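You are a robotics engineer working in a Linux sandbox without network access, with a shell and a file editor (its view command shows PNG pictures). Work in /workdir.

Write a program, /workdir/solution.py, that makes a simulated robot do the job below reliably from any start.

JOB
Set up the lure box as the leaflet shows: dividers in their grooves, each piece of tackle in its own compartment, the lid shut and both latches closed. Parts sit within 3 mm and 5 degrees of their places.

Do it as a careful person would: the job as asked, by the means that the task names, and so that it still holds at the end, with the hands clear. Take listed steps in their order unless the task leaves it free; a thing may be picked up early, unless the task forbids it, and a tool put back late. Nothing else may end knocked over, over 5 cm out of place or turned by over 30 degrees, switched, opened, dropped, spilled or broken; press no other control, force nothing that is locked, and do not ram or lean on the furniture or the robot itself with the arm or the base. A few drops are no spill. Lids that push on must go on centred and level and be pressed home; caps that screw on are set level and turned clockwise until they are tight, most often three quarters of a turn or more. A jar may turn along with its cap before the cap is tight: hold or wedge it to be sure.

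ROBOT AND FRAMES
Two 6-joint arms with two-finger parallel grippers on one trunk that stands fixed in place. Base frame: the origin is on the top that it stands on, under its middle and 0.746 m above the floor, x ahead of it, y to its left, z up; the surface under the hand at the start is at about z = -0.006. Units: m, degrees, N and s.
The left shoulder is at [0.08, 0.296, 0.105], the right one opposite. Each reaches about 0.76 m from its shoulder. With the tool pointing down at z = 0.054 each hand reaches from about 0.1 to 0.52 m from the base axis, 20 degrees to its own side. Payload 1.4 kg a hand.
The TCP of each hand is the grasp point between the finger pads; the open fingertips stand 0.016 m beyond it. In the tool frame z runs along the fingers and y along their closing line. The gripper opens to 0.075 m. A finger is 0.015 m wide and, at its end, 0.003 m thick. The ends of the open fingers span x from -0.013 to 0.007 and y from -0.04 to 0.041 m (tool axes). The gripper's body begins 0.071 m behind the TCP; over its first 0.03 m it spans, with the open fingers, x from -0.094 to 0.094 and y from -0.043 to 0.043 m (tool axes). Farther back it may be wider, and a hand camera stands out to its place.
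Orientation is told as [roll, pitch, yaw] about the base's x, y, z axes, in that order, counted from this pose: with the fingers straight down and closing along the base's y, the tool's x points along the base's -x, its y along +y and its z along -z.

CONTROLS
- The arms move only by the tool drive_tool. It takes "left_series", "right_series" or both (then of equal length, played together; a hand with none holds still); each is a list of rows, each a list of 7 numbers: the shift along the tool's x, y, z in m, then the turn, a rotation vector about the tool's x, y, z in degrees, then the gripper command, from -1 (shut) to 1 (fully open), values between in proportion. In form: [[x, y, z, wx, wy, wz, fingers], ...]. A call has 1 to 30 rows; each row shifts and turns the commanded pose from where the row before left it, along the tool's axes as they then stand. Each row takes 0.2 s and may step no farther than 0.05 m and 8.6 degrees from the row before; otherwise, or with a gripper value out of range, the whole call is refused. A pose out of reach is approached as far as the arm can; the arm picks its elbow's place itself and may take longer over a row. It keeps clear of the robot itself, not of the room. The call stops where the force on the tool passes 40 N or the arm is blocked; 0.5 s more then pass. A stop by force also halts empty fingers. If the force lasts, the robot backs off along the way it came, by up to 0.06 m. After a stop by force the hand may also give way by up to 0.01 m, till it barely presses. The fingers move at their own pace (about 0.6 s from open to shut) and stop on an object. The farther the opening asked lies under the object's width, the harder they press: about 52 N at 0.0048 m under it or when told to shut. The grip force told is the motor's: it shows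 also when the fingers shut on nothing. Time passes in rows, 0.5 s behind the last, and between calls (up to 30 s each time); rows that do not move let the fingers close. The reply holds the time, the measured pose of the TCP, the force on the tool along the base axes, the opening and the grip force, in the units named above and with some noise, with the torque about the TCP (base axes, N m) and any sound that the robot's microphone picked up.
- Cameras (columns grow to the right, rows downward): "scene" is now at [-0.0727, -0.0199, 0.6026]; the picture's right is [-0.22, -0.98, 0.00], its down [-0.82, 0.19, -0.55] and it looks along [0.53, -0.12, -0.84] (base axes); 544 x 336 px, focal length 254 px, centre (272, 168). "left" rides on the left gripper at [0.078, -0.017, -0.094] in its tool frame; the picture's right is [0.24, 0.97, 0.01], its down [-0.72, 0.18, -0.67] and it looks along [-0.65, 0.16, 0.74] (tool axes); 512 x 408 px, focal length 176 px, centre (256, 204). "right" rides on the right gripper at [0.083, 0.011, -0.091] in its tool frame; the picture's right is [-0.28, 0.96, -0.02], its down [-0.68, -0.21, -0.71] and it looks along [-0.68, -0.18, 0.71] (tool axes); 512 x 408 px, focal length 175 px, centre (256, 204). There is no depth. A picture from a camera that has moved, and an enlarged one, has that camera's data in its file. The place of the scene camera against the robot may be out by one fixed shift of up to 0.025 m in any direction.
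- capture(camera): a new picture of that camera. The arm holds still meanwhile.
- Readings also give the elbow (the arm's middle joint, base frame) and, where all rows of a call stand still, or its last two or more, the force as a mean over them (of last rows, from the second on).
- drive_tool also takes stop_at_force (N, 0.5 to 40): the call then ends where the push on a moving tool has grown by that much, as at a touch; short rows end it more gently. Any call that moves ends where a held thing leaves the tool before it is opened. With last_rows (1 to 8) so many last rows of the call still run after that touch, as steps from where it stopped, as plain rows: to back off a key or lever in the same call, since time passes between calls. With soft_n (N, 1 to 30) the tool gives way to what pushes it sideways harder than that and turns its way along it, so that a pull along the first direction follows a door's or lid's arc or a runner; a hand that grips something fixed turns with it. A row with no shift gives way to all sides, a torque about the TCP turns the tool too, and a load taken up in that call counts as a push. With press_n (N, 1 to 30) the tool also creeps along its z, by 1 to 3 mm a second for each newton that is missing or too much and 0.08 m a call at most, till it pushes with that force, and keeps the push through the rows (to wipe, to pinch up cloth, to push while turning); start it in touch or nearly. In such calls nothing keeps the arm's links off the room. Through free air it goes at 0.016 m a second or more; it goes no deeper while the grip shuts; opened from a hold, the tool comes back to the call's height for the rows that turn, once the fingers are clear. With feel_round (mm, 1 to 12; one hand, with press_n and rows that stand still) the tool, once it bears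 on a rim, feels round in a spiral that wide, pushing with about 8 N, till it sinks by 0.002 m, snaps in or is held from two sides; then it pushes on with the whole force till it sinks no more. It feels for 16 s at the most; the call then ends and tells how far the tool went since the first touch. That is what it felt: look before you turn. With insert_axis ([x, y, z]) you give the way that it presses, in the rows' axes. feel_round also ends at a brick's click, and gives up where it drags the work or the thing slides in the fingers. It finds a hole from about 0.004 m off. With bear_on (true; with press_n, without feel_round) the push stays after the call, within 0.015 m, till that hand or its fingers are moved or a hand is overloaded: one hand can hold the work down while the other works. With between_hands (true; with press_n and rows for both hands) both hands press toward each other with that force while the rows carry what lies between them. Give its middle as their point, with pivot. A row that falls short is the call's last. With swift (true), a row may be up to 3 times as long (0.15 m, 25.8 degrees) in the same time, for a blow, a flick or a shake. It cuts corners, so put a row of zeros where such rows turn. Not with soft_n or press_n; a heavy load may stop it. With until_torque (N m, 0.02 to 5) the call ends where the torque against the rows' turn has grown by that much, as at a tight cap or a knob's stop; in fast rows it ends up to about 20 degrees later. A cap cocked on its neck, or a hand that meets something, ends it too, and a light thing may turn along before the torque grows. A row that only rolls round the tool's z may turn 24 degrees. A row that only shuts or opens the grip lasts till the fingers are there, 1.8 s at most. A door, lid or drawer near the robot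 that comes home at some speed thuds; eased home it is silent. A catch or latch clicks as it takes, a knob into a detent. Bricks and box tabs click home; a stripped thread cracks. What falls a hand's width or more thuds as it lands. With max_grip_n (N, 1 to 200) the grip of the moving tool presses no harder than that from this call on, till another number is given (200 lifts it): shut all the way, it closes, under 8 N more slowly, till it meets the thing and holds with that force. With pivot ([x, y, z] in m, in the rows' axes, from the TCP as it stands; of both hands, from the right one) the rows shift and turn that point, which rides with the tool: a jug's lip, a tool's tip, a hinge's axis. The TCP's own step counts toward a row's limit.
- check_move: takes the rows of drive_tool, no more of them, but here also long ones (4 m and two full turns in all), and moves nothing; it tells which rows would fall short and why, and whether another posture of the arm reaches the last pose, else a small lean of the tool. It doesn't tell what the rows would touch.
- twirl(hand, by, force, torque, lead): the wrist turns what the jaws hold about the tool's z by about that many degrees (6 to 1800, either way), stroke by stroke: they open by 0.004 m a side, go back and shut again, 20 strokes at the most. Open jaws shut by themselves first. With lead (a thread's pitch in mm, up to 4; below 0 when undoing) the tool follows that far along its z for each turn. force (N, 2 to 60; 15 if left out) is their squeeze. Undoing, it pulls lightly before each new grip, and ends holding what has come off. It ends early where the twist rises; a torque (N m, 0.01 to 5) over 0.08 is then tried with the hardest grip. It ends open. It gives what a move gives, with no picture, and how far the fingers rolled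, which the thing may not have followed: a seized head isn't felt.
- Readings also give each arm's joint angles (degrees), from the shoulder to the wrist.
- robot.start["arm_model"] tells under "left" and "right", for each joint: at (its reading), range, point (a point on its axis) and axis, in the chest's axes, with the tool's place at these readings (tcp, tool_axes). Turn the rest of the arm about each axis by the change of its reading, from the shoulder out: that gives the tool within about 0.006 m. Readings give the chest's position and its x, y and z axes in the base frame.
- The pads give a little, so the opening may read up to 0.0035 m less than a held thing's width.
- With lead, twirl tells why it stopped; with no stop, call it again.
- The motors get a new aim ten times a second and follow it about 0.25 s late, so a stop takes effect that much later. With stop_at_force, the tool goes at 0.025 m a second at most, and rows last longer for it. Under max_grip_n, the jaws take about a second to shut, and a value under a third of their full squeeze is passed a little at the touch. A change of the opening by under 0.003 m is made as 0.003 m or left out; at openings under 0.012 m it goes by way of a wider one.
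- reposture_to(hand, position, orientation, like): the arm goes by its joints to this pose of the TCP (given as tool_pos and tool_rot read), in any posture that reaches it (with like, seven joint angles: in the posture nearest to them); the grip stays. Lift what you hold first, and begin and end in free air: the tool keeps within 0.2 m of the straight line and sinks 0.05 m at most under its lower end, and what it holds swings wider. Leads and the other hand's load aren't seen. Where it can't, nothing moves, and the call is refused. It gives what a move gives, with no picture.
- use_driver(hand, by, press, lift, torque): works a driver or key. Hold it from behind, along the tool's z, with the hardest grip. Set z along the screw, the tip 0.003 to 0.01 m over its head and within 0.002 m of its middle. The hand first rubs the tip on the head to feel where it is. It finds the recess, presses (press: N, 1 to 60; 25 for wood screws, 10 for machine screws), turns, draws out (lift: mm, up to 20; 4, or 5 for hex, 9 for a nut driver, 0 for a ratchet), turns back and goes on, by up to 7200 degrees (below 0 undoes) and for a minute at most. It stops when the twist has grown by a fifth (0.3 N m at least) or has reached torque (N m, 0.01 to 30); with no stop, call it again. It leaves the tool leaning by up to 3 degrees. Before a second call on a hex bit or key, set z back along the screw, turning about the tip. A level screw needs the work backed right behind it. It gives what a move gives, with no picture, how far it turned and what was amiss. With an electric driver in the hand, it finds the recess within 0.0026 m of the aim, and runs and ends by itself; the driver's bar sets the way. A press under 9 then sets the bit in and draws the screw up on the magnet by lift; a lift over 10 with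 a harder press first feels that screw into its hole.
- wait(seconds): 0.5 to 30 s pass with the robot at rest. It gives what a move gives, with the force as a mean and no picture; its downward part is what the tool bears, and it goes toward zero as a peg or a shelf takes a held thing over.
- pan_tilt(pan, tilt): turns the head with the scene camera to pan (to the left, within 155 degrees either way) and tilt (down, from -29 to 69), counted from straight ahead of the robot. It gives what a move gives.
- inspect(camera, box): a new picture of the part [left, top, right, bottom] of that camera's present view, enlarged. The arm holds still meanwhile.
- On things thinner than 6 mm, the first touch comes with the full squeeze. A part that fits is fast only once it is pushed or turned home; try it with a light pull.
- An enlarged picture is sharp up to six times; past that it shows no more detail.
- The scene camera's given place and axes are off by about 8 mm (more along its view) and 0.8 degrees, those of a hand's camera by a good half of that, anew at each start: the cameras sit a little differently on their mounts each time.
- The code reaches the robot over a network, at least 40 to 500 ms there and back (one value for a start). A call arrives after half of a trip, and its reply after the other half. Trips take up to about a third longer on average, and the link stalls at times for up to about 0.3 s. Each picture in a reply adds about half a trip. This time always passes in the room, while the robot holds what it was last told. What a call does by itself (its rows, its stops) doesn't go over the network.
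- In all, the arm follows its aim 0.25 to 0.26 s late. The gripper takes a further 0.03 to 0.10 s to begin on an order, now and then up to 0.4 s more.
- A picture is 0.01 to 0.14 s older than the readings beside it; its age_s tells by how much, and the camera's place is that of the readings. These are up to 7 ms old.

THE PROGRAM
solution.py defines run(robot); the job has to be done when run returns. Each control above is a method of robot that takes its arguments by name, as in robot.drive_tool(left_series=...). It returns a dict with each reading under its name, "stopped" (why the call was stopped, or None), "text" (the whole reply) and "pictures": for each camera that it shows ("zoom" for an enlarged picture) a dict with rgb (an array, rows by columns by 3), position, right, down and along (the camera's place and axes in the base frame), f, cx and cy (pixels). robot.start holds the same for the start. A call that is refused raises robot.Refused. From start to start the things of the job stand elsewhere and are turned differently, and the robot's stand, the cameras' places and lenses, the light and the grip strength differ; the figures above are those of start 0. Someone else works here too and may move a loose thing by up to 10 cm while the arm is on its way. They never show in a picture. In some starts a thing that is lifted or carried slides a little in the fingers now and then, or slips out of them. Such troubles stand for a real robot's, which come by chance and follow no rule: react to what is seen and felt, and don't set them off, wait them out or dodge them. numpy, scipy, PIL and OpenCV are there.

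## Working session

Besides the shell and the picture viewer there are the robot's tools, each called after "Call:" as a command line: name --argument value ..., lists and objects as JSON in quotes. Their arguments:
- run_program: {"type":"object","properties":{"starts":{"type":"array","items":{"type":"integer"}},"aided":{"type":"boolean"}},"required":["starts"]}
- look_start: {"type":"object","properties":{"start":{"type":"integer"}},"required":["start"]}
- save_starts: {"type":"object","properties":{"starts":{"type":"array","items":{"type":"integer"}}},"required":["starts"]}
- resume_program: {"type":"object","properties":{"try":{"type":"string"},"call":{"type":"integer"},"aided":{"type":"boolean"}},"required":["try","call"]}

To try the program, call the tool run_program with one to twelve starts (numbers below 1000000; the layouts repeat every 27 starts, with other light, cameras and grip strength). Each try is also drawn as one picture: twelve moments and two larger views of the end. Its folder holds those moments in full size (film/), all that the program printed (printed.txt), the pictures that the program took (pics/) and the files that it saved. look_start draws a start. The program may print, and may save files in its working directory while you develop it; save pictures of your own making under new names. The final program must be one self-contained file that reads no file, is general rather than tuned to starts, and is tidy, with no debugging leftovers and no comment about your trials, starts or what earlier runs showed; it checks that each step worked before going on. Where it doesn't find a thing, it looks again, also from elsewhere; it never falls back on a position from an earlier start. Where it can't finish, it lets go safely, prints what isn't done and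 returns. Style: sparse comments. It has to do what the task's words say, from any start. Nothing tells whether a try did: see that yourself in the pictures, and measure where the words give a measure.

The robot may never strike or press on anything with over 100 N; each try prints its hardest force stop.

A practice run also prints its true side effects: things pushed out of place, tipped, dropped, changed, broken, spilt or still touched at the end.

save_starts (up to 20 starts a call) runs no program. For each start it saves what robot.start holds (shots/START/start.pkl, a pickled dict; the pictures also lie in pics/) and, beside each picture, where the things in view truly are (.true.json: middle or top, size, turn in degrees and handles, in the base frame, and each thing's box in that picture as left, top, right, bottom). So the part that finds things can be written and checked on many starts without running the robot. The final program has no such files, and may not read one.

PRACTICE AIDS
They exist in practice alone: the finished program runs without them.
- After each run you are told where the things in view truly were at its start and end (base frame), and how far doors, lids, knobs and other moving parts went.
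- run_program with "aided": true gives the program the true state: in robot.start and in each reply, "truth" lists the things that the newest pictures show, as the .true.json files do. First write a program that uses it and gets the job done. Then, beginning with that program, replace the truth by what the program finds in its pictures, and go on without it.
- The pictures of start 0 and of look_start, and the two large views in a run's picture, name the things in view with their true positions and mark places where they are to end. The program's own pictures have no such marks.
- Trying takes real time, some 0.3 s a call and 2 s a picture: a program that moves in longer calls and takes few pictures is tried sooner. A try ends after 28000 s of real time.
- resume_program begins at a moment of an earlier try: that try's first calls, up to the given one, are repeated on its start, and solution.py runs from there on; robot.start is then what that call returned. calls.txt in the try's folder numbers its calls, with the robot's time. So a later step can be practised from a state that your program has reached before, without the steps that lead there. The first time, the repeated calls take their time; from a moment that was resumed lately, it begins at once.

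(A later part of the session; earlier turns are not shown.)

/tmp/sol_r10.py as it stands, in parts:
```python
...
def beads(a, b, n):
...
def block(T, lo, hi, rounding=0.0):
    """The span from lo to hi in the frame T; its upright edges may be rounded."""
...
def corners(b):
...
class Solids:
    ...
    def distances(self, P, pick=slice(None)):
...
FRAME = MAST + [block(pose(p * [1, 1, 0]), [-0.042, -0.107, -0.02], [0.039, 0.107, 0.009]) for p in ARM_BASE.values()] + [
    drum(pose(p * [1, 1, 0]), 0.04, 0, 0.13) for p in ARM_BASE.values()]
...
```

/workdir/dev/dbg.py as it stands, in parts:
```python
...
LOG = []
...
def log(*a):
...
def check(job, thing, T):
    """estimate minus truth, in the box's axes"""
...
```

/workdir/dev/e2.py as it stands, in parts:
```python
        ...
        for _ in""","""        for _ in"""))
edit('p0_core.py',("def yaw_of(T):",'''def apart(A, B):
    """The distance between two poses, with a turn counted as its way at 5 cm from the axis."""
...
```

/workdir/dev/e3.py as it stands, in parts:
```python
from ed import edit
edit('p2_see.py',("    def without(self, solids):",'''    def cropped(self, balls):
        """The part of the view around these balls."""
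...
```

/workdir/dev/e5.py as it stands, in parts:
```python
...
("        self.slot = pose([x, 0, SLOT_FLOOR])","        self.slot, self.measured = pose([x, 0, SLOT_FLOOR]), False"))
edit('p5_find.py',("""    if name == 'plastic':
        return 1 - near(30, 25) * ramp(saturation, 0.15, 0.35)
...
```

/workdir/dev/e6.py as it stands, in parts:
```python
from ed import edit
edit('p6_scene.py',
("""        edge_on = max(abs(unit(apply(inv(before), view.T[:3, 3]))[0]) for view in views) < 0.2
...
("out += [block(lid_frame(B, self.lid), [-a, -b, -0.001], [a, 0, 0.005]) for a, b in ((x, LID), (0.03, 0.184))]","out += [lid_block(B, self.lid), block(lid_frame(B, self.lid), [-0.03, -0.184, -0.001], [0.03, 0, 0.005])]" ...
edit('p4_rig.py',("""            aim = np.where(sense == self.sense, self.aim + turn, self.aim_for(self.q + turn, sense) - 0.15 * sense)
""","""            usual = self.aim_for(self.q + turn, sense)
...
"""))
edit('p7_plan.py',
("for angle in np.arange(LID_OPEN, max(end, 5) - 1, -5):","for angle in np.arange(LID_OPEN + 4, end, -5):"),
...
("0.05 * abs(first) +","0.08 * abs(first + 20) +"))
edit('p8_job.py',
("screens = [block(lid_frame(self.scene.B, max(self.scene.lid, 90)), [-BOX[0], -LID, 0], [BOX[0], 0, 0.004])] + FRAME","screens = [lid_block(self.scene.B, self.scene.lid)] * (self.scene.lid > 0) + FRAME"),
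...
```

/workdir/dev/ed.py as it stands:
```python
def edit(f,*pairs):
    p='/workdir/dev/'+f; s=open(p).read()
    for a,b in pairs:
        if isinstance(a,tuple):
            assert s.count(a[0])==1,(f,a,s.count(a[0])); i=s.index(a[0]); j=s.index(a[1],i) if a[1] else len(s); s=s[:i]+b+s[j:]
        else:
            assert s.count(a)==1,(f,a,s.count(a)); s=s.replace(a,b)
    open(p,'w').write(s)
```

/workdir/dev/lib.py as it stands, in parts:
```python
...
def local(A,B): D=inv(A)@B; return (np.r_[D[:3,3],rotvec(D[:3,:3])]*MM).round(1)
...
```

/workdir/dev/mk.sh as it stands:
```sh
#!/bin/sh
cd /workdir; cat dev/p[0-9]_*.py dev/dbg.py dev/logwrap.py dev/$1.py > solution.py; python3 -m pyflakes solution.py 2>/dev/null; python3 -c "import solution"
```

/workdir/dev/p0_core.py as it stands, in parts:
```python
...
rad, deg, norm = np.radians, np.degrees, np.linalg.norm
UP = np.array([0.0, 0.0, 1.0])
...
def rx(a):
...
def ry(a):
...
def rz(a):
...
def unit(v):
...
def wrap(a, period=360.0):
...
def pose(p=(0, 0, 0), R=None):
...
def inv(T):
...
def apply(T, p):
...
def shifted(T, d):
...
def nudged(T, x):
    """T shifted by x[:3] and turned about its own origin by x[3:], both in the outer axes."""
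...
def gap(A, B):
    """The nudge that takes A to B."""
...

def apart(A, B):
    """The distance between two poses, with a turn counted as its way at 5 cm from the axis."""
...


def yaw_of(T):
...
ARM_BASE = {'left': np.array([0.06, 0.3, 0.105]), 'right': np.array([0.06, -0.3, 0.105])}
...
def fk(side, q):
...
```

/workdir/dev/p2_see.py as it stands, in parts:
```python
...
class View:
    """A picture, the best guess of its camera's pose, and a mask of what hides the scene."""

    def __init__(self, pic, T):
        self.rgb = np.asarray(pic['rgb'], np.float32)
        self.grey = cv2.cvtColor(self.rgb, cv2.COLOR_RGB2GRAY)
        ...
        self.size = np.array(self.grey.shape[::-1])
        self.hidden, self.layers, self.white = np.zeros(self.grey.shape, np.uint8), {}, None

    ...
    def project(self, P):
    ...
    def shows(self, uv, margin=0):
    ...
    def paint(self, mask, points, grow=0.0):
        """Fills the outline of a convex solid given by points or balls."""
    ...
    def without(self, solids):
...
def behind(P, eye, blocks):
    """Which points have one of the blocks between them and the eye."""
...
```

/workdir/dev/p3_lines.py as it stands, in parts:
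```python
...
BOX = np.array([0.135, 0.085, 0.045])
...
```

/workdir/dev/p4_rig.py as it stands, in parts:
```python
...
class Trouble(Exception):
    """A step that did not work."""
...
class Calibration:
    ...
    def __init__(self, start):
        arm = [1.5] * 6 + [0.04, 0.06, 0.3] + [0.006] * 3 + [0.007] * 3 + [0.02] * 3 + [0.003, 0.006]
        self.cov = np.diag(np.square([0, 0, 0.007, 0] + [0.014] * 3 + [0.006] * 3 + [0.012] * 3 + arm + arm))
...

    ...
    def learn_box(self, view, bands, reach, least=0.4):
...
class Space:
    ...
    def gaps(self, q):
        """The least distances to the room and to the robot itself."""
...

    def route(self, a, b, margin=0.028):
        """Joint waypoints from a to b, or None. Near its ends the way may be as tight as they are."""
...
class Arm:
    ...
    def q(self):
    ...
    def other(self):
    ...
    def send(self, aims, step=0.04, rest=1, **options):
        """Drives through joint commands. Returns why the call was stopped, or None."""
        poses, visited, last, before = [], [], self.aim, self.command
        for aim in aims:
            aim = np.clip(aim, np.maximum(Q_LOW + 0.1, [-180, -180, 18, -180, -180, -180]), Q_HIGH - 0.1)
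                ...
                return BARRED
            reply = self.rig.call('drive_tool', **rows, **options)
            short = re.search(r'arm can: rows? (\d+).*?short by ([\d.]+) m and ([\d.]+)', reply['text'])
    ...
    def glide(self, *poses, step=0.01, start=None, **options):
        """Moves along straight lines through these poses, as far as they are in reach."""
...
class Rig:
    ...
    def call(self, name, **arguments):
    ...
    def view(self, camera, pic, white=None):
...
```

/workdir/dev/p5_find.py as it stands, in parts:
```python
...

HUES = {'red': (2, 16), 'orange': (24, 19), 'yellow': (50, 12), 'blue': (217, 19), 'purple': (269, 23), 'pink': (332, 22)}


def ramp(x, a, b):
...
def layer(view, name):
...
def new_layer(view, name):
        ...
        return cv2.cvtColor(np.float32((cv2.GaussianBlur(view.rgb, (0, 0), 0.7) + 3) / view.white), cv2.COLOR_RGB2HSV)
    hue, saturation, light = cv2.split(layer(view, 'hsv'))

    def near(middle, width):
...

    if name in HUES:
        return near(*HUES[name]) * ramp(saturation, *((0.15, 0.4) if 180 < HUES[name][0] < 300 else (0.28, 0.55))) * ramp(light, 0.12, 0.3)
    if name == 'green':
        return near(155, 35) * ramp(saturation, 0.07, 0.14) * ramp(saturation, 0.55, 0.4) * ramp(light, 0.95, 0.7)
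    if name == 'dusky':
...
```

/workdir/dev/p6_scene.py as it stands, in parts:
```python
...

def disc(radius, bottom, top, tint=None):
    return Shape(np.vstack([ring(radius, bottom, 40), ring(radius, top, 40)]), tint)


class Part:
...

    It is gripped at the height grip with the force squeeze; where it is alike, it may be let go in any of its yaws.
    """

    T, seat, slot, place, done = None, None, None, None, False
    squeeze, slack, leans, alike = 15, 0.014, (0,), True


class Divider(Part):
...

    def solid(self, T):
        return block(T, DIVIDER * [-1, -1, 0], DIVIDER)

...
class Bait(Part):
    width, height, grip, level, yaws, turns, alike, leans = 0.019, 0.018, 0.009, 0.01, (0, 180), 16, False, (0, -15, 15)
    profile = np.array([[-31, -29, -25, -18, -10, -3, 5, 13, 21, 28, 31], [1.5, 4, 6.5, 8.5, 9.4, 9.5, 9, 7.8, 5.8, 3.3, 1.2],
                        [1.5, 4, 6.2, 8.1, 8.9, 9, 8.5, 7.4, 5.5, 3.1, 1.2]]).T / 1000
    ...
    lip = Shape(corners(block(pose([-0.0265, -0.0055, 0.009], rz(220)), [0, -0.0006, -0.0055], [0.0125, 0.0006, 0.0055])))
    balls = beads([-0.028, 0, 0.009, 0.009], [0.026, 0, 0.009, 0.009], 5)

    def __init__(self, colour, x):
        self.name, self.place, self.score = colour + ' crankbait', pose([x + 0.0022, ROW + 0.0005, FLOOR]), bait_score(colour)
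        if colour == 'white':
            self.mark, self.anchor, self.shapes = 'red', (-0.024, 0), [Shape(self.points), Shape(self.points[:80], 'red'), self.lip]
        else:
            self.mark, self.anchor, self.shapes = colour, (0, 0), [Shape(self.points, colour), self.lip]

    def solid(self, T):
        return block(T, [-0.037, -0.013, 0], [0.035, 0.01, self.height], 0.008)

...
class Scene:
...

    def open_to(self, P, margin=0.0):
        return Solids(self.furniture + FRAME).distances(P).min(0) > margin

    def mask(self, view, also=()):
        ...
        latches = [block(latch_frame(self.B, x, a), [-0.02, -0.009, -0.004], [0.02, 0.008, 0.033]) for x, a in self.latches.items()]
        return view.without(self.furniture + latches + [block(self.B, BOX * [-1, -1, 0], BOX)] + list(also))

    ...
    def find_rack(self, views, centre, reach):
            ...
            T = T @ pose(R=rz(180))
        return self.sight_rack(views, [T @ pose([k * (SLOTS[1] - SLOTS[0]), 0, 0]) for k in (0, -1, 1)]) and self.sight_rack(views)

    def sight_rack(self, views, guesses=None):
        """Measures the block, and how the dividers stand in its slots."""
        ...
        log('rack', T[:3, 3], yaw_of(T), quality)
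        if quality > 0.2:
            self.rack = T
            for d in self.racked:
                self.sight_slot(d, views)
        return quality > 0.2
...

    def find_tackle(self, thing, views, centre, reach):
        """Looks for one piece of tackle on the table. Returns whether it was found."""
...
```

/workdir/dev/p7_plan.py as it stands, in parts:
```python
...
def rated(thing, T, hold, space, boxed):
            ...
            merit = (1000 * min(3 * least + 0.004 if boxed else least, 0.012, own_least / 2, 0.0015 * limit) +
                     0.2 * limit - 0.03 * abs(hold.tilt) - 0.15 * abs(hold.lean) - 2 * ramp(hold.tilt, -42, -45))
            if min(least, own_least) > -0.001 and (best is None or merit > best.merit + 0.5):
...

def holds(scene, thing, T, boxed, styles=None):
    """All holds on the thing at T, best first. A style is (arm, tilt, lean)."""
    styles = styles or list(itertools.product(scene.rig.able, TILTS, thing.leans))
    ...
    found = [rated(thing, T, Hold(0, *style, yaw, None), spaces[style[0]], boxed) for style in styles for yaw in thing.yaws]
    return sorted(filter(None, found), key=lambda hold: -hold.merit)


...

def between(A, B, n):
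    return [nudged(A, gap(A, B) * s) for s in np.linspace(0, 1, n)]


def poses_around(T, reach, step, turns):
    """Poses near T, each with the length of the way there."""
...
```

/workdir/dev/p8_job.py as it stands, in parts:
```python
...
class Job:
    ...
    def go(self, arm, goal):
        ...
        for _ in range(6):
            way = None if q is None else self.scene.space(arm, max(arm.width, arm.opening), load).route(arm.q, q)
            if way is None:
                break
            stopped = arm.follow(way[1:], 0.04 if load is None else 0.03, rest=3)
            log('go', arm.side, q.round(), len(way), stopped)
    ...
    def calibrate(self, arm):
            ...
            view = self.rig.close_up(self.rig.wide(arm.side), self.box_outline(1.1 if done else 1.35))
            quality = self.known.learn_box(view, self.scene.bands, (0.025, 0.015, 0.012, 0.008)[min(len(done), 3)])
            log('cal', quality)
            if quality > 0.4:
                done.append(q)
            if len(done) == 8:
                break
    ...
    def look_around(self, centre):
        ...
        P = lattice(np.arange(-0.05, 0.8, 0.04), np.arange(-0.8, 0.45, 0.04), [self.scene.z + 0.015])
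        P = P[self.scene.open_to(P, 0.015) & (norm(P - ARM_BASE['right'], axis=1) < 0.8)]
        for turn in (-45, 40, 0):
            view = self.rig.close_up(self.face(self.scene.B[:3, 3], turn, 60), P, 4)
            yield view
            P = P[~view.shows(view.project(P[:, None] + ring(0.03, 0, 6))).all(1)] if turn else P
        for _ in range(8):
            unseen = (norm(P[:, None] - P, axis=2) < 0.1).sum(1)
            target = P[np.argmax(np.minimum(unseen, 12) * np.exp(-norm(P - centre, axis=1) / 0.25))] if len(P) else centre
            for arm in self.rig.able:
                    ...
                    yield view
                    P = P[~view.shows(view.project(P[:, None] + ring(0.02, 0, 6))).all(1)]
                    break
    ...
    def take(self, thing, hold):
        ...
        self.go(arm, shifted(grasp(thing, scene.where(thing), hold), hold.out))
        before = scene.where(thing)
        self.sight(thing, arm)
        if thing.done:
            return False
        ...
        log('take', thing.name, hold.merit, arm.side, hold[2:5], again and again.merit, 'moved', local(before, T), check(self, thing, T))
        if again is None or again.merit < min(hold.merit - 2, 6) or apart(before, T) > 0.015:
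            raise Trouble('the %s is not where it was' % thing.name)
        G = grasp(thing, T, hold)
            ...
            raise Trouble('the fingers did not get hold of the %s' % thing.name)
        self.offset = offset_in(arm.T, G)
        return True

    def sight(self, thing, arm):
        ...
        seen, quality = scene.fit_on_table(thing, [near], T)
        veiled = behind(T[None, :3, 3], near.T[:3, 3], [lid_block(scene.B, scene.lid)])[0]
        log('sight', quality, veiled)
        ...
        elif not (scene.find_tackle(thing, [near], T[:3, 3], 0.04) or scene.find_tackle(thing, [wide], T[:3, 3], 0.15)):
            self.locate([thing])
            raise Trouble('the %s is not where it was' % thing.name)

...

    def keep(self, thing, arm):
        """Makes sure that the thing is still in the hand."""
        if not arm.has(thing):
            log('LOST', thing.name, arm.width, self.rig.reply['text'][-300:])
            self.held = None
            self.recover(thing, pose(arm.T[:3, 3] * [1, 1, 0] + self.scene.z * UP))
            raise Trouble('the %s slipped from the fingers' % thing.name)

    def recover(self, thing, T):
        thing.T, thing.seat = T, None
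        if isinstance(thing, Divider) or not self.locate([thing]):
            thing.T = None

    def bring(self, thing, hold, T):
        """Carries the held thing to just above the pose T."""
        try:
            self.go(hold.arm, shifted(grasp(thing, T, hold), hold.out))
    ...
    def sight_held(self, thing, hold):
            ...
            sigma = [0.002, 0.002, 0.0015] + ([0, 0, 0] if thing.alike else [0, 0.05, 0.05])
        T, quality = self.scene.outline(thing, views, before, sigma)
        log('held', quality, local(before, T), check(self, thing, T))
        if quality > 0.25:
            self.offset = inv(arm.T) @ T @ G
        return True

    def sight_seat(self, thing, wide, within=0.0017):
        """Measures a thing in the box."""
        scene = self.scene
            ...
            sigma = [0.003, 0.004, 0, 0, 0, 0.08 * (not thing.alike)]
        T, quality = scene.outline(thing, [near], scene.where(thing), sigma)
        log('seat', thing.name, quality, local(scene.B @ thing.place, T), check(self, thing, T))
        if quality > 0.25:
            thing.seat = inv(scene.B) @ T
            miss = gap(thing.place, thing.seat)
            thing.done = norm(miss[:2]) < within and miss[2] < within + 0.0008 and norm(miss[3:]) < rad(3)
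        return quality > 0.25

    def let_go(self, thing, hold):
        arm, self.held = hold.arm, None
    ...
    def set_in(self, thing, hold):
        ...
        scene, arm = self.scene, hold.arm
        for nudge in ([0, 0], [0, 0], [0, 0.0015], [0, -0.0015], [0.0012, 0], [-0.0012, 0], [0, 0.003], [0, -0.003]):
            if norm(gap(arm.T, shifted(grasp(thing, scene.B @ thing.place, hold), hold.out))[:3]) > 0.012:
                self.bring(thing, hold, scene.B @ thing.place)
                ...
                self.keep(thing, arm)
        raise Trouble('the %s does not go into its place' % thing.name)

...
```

```bash
cd /workdir/dev; cat > t.py <<'E'
from ed import edit
edit('p2_see.py',("self.hidden, self.layers, self.white = np.zeros(self.grey.shape, np.uint8), {}, None","self.hidden, self.layers, self.white, self.veil = np.zeros(self.grey.shape, np.uint8), {}, None, None"),
('a mask of what hides the scene."""','a mask of what hides the scene.\n\n    The veil is a clear solid that makes the colours behind it paler.\n    """'))
edit('p5_find.py',
("""    hue, saturation, light = cv2.split(layer(view, 'hsv'))
""","""    if name in SHADES:
        return np.log(cv2.GaussianBlur(view.rgb, (0, 0), 0.7) + 10) @ SHADES[name]
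    hue, saturation, light = cv2.split(layer(view, 'hsv'))
"""),
("'pink': (332, 22)}\n","'pink': (332, 22)}\nSHADES = {'cool': [-1, 0, 1], 'warm': [1, -0.5, -0.5], 'dark': [-0.33, -0.33, -0.33]}\n"),
("""    if name in HUES:
""","""    if name in HUES:
        if view.veil is not None:
            saturation = saturation * (1 + view.paint(np.zeros_like(view.hidden), corners(view.veil)) / 400)
"""))
edit('p6_scene.py',
("""def disc(radius, bottom, top, tint=None):
    return Shape(np.vstack([ring(radius, bottom, 40), ring(radius, top, 40)]), tint)
""","""def disc(radius, bottom, top, tint=None, n=40, at=pose()):
    return Shape(apply(at, np.vstack([ring(radius, bottom, n), ring(radius, top, n)])), tint)
"""),
("""    It is gripped at the height grip with the force squeeze; where it is alike, it may be let go in any of its yaws.
""","""    It is gripped at the height grip with the force squeeze; where it is alike, it may be let go in any of its yaws.
    An outline counts as its own from the quality fair on, and beyond doubt from good on.
"""),
("""    squeeze, slack, leans, alike = 15, 0.014, (0,), True
""","""    squeeze, slack, leans, alike, fair, good, failed = 15, 0.014, (0,), True, 0.25, 0.35, ()
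"""),
(("    profile = np.array([[-31,","    balls = beads([-0.028"),"""    fair, good = 0.17, 0.27
    profile = np.array([[-31.3, -29.5, -25, -19.5, -14.4, -5, 5, 15, 25, 31, 34],
                        [1.5, 3.8, 6.2, 7.9, 8.9, 9.7, 9.2, 7.8, 5.4, 3.3, 1.5]]).T / 1000
    points = np.vstack([np.c_[np.full(20, x), ring(wide, 0, 20)[:, :2] * [1, 0.94] + [0, 0.009]] for x, wide in profile])
    lip = Shape(corners(block(pose([-0.0265, -0.0055, 0.009], rz(220)), [0, -0.0006, -0.0055], [0.0125, 0.0006, 0.0055])))
    eye = [disc(radius, 0, 0.0001, tint, n, pose([-0.0225, 0.0028, 0.0152], rx(-22) @ ry(-15)))
           for radius, tint, n in ((0.0015, 'dark', 16), (0.0029, None, 12))]
    eyelets = [disc(0.002, 0.009, 0.0091, None, 10, pose([x, y, 0])) for x, y in ((-0.0335, 0), (0.0358, 0), (-0.0035, -0.0113))]
"""),
(("        if colour == 'white':\n            self.mark","    def solid(self, T):\n        return block(T, [-0.037"),"""        if colour == 'white':
            self.mark, self.anchor, body = 'red', (-0.024, 0), [Shape(self.points), Shape(self.points[:100], 'warm')]
        else:
            self.mark, self.anchor, body = colour, (0, 0), [Shape(self.points, 'cool' if colour == 'blue' else 'warm')]
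        self.shapes = body + [self.lip] + self.eye + self.eyelets

"""),
("""        return view.without(self.furniture + latches""","""        view.veil = lid_block(self.B, self.lid)
        return view.without(self.furniture + latches"""),
("""        return self.sight_rack(views, [T @ pose([k * (SLOTS[1] - SLOTS[0]), 0, 0]) for k in (0, -1, 1)]) and self.sight_rack(views)
""","""        return self.sight_rack(views, T) and self.sight_rack(views, self.rack)
"""),
(("    def sight_rack(self","    def find_tackle"),'''    def sight_rack(self, views, guess=None):
        """Measures the block, and how the dividers stand in its slots. It is easily taken to be one slot off."""
        fits = []
        for k, x in itertools.product((0, -1, 1), (0, -0.005, 0.005)):
            T = (self.rack if guess is None else guess) @ pose([k * (SLOTS[1] - SLOTS[0]) + x, 0, 0])
            T, quality = match(views, RACK_PARTS, T, [0.004, 0.006, 0, 0, 0, 0.03], [d.solid(T @ d.slot) for d in self.racked])
            fits.append((quality - 0.045 * abs(k) * (guess is None), T, k))
        quality, T, k = max(fits, key=lambda fit: fit[0])
        log('rack', T[:3, 3], yaw_of(T), quality, k)
        if quality < 0.2:
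            return False
        self.rack = T
        if k or guess is not None:
            for d, seen in zip(self.racked, sorted((Divider(x) for x in SLOTS), key=lambda d: -self.sight_slot(d, views))):
                d.slot, d.measured = seen.slot, seen.measured
        else:
            for d in self.racked:
                self.sight_slot(d, views)
        return True

    def sight_slot(self, d, views):
        before, pivot = self.where(d), 0.006 * UP
        slant = max(abs(unit(apply(inv(before), view.T[:3, 3]))[0]) for view in views)
        if d.measured and not 0.15 < slant < 0.6:
            return 1.0
        screens = self.screens(views, before, [other for other in self.racked if abs(other.slot[0, 3] - d.slot[0, 3]) < 0.01])
        starts = itertools.product([0] if d.measured else [0, -0.016, 0.016], [-4, 4])
        T, quality = max((match(views, [(d.racked_shape, pose())], before @ pose(pivot + [0, y, 0], ry(lean)) @ pose(-pivot),
                                [0.0005, 0.006, 0.0005, 0, 0.05, 0.006], screens, pivot) for y, lean in starts), key=lambda fit: fit[1])
        if quality > d.fair:
            d.slot, d.measured = d.slot @ pose([0, (inv(before) @ T)[1, 3], 0]), slant > 0.15
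        return quality

'''),
("def find_tackle(self, thing, views, centre, reach):","def find_tackle(self, thing, views, centre, reach, least=0.0):"),
("""        if quality > 0.2:
            thing.T = T
        return quality > 0.2
""","""        if quality < max(least, thing.fair):
            return False
        thing.T = T
        return True
"""))
edit('p7_plan.py',
("""                     0.2 * limit - 0.03 * abs(hold.tilt) - 0.15 * abs(hold.lean) - 2 * ramp(hold.tilt, -42, -45))""",
"""                     0.2 * limit - 0.03 * abs(hold.tilt) - 0.15 * abs(hold.lean) - 2 * ramp(hold.tilt, -42, -45) - ramp(q[2], 48, 28))"""),
("""    return sorted(filter(None, found), key=lambda hold: -hold.merit)
""","""    found = [hold._replace(merit=hold.merit - 1.5 * sum(much_alike(hold, other) for other in thing.failed)) for hold in found if hold]
    return sorted(found, key=lambda hold: -hold.merit)
"""),
("def holds(scene","""def much_alike(a, b):
    return a.arm is b.arm and abs(a.tilt - b.tilt) < 10 and abs(wrap(a.yaw - b.yaw)) < 20


def holds(scene"""),
('All holds on the thing at T, best first. A style','All holds on the thing at T, best first; those that have failed count less. A style'))
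edit('p4_rig.py',
("""        poses, visited, last, before = [], [], self.aim, self.command
""","""        last, before = self.aim, fk(self.side, self.aim) if aims else self.command
        poses = between(self.command, before, int(apart(self.command, before) / 0.004 + 1.9))[1:]
        visited = [last] * len(poses)
"""))
edit('p7_plan.py',("""def between(A, B, n):
    return [nudged(A, gap(A, B) * s) for s in np.linspace(0, 1, n)]


""",""))
edit('p0_core.py',("def apart(A, B):","""def between(A, B, n):
    return [nudged(A, gap(A, B) * s) for s in np.linspace(0, 1, n)]


def apart(A, B):"""))
edit('p8_job.py',
("""            way = None if q is None else self.scene.space(arm, max(arm.width, arm.opening), load).route(arm.q, q)
            if way is None:
                break
""","""            space = self.scene.space(arm, max(arm.width, arm.opening), load)
            if space.gaps(arm.q)[0] < 0:
                arm.glide(shifted(arm.T, 0.03 * unit(UP - arm.T[:3, 2])))
            way = None if q is None else space.route(arm.q, q, 0.028) or space.route(arm.q, q, 0.012)
            if way is None:
                break
"""),
("""            quality = self.known.learn_box(view, self.scene.bands, (0.025, 0.015, 0.012, 0.008)[min(len(done), 3)])
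            log('cal', quality)
            if quality > 0.4:
                done.append(q)
""","""            for reach in ((0.025, 0.05), (0.015, 0.035), (0.012, 0.025), (0.008, 0.02))[min(len(done), 3)]:
                quality = self.known.learn_box(view, self.scene.bands, reach)
                log('cal', quality)
                if quality > 0.4:
                    done.append(q)
                    break
"""),
("""        P = P[self.scene.open_to(P, 0.015) & (norm(P - ARM_BASE['right'], axis=1) < 0.8)]
""","""        box = [block(self.scene.B, BOX * [-1, -1, 0], BOX), lid_block(self.scene.B, self.scene.lid)]
        P = P[self.scene.open_to(P, 0.015, box) & (norm(P - ARM_BASE['right'], axis=1) < 0.8)]

        def unseen(view, radius):
            return P[behind(P, view.T[:3, 3], box) | ~view.shows(view.project(P[:, None] + ring(radius, 0, 6))).all(1)]

"""),
("P = P[~view.shows(view.project(P[:, None] + ring(0.03, 0, 6))).all(1)] if turn else P","P = unseen(view, 0.03) if turn else P"),
("""            unseen = (norm(P[:, None] - P, axis=2) < 0.1).sum(1)
            target = P[np.argmax(np.minimum(unseen, 12)""","""            crowd = (norm(P[:, None] - P, axis=2) < 0.1).sum(1)
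            target = P[np.argmax(np.minimum(crowd, 12)"""),
("P = P[~view.shows(view.project(P[:, None] + ring(0.02, 0, 6))).all(1)]","P = unseen(view, 0.02)"),
("""        before = scene.where(thing)
        self.sight(thing, arm)
""","""        before, failed, thing.failed = scene.where(thing), thing.failed, (*thing.failed, hold)
        self.sight(thing, arm)
"""),
("""        if again is None or again.merit < min(hold.merit - 2, 6) or apart(before, T) > 0.015:
""","""        if apart(before, T) > 0.015:
            thing.failed = failed
        if again is None or again.merit < min(hold.merit - 2, 6) or apart(before, T) > 0.015:
"""),
("""        self.offset = offset_in(arm.T, G)
""","""        self.offset, thing.failed = offset_in(arm.T, G), ()
"""),
(("        veiled = behind(","            self.locate([thing])\n            raise"),"""        log('sight', quality)
        if quality < thing.good and (scene.find_tackle(thing, [near], T[:3, 3], 0.04, quality) or
                                     scene.find_tackle(thing, [wide], T[:3, 3], 0.15, quality + 0.1)):
            return
        if quality > thing.fair:
            thing.T = seen
        else:
"""),
(("    def keep(self","    def recover"),'''    def keep(self, thing, arm):
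        """Makes sure that the thing is still in the hand."""
        if arm.width < 0.0006:
            log('LOST', thing.name, arm.width, self.rig.reply['text'][-300:])
            self.held = None
            self.recover(thing, pose(arm.T[:3, 3] * [1, 1, 0] + self.scene.z * UP))
            raise Trouble('the %s slipped from the fingers' % thing.name)

    def put_aside(self, thing, hold):
        """Sets the held thing down on the table, to be taken anew."""
        scene, boxed = self.scene, self.scene.in_box(self.origin)
        _, legs, stop = stopover(scene, thing, *self.ends(thing), scene.free_spots(self.overview)) if boxed else (0, [[hold]], self.origin)
        if legs:
            self.set_down(thing, legs[0][-1], stop)

'''),
("""        T, quality = self.scene.outline(thing, views, before, sigma)
        log('held', quality, local(before, T), check(self, thing, T))
        if quality > 0.25:
""","""        T, quality = self.scene.outline(thing, views, before, sigma)
        if quality < thing.good:
            slid = [self.scene.outline(thing, views, shifted(before, arm.T[:3, :3] @ [x, 0, z]), sigma)
                    for x in (-0.014, -0.007, 0, 0.007, 0.014) for z in (0, 0.006)]
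            T, quality = max([(T, quality)] + [(S, q - 0.04) for S, q in slid], key=lambda fit: fit[1])
        log('held', quality, local(before, T), check(self, thing, T))
        if quality > thing.fair:
"""),
("""        T, quality = scene.outline(thing, [near], scene.where(thing), sigma)
        log('seat', thing.name, quality, local(scene.B @ thing.place, T), check(self, thing, T))
        if quality > 0.25:
""","""        T, quality = max((scene.outline(thing, [near], scene.where(thing) @ pose(R=rz(turn)), sigma) for turn in (0, 180)[:2 - thing.alike]),
                         key=lambda fit: fit[1])
        log('seat', thing.name, quality, local(scene.B @ thing.place, T), check(self, thing, T))
        if quality > thing.fair:
"""),
("""        return quality > 0.25

    def let_go""","""        return quality > thing.fair

    def let_go"""),
("""        for nudge in ([0, 0], [0, 0], [0, 0.0015], [0, -0.0015], [0.0012, 0], [-0.0012, 0], [0, 0.003], [0, -0.003]):
""","""        nudges = [[0, 0.0015], [0, -0.0015], [0.0012, 0], [-0.0012, 0], [0, 0.003], [0, -0.003]] * isinstance(thing, Divider)
        for nudge in [[0, 0], [0, 0]] + nudges:
"""),
("""        raise Trouble('the %s does not go into""","""        if not nudges:
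            self.put_aside(thing, hold)
        raise Trouble('the %s does not go into"""),
)
edit('p4_rig.py',("def route(self, a, b, margin=0.028):","def route(self, a, b, margin):"))
edit('p6_scene.py',("""    def open_to(self, P, margin=0.0):
        return Solids(self.furniture + FRAME).distances(P).min(0) > margin
""","""    def open_to(self, P, margin=0.0, also=()):
        return Solids(self.furniture + FRAME + list(also)).distances(P).min(0) > margin

    def in_box(self, T):
        return (np.abs(inv(self.B) @ T)[:2, 3] < BOX[:2]).all()
"""))
E
python3 t.py; cat > t.py <<'E'
from snap import *
lib.LOG[:]=[lambda t:print(t[:90],end='; ') if t[:2]!='go' else 0]
i,job,a=[s for s in snaps('034_start225','stow',1300,1345)][-1]; job.overview=None; job.rig.robot.i=1340; arm=job.arms['left']
def go(arm,q): job.rig.call('drive_tool')
job.go=go
try: job.calibrate(arm); print(job.known.x[13:19])
except Exception as e: print(repr(e))
i,job,a=next(snaps('034_start225','locate',1006,1008))
print(job.locate(*a))
for k,(i,job,a) in zip(range(2),snaps('034_start218','sight',0,80)): job.sight(*a); print([round(d.slot[0,3],3) for d in job.scene.racked])
i,job,a=next(snaps('034_start218','sight',229,230)); job.sight(*a); print([round(d.slot[0,3],3) for d in job.scene.racked])
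E
python3 t.py
```

```text
cal 0.303; cal 0.665; cal 0.638; cal 0.618; cal 0.613; cal 0.710; cal 0.654; cal 0.646; cal 0.687; [-0.0896  0.3183  0.169   5.2693 -0.0363 -2.0748]
found red bobber [ 0.426 -0.002 -0.004] 0.000 1.000 0.518; True
rack [ 0.489 -0.352 -0.006] -37.958 0.401 1; [np.float64(-0.051), np.float64(0.085), np.float64(0.017), np.float64(-0.085), np.float64(0.051), np.float64(-0.017)]
box right 0.538 0.539 [-0.1  0.2  0.1  0.   0.  -0.1]; seat divider 0.675 [ 0.1  0.2  1.4 -0.   0.2  0.1] est-truth [ 0.7 -0.4  1.9] yaw 0.3 tilt; [np.float64(-0.085), np.float64(-0.051), np.float64(-0.017), np.float64(0.051), np.float64(0.085)]
rack [ 0.485 -0.37  -0.005] -36.610 0.473 1; [np.float64(0.085)]
```

```bash
cd /workdir/dev; python3 - <<'E'
from ed import edit
edit('p4_rig.py',("arm = [1.5] * 6 +","arm = [1.5] * 3 + [2.2] * 3 +"))
E
./mk.sh r10
```

```text
(no output)
```

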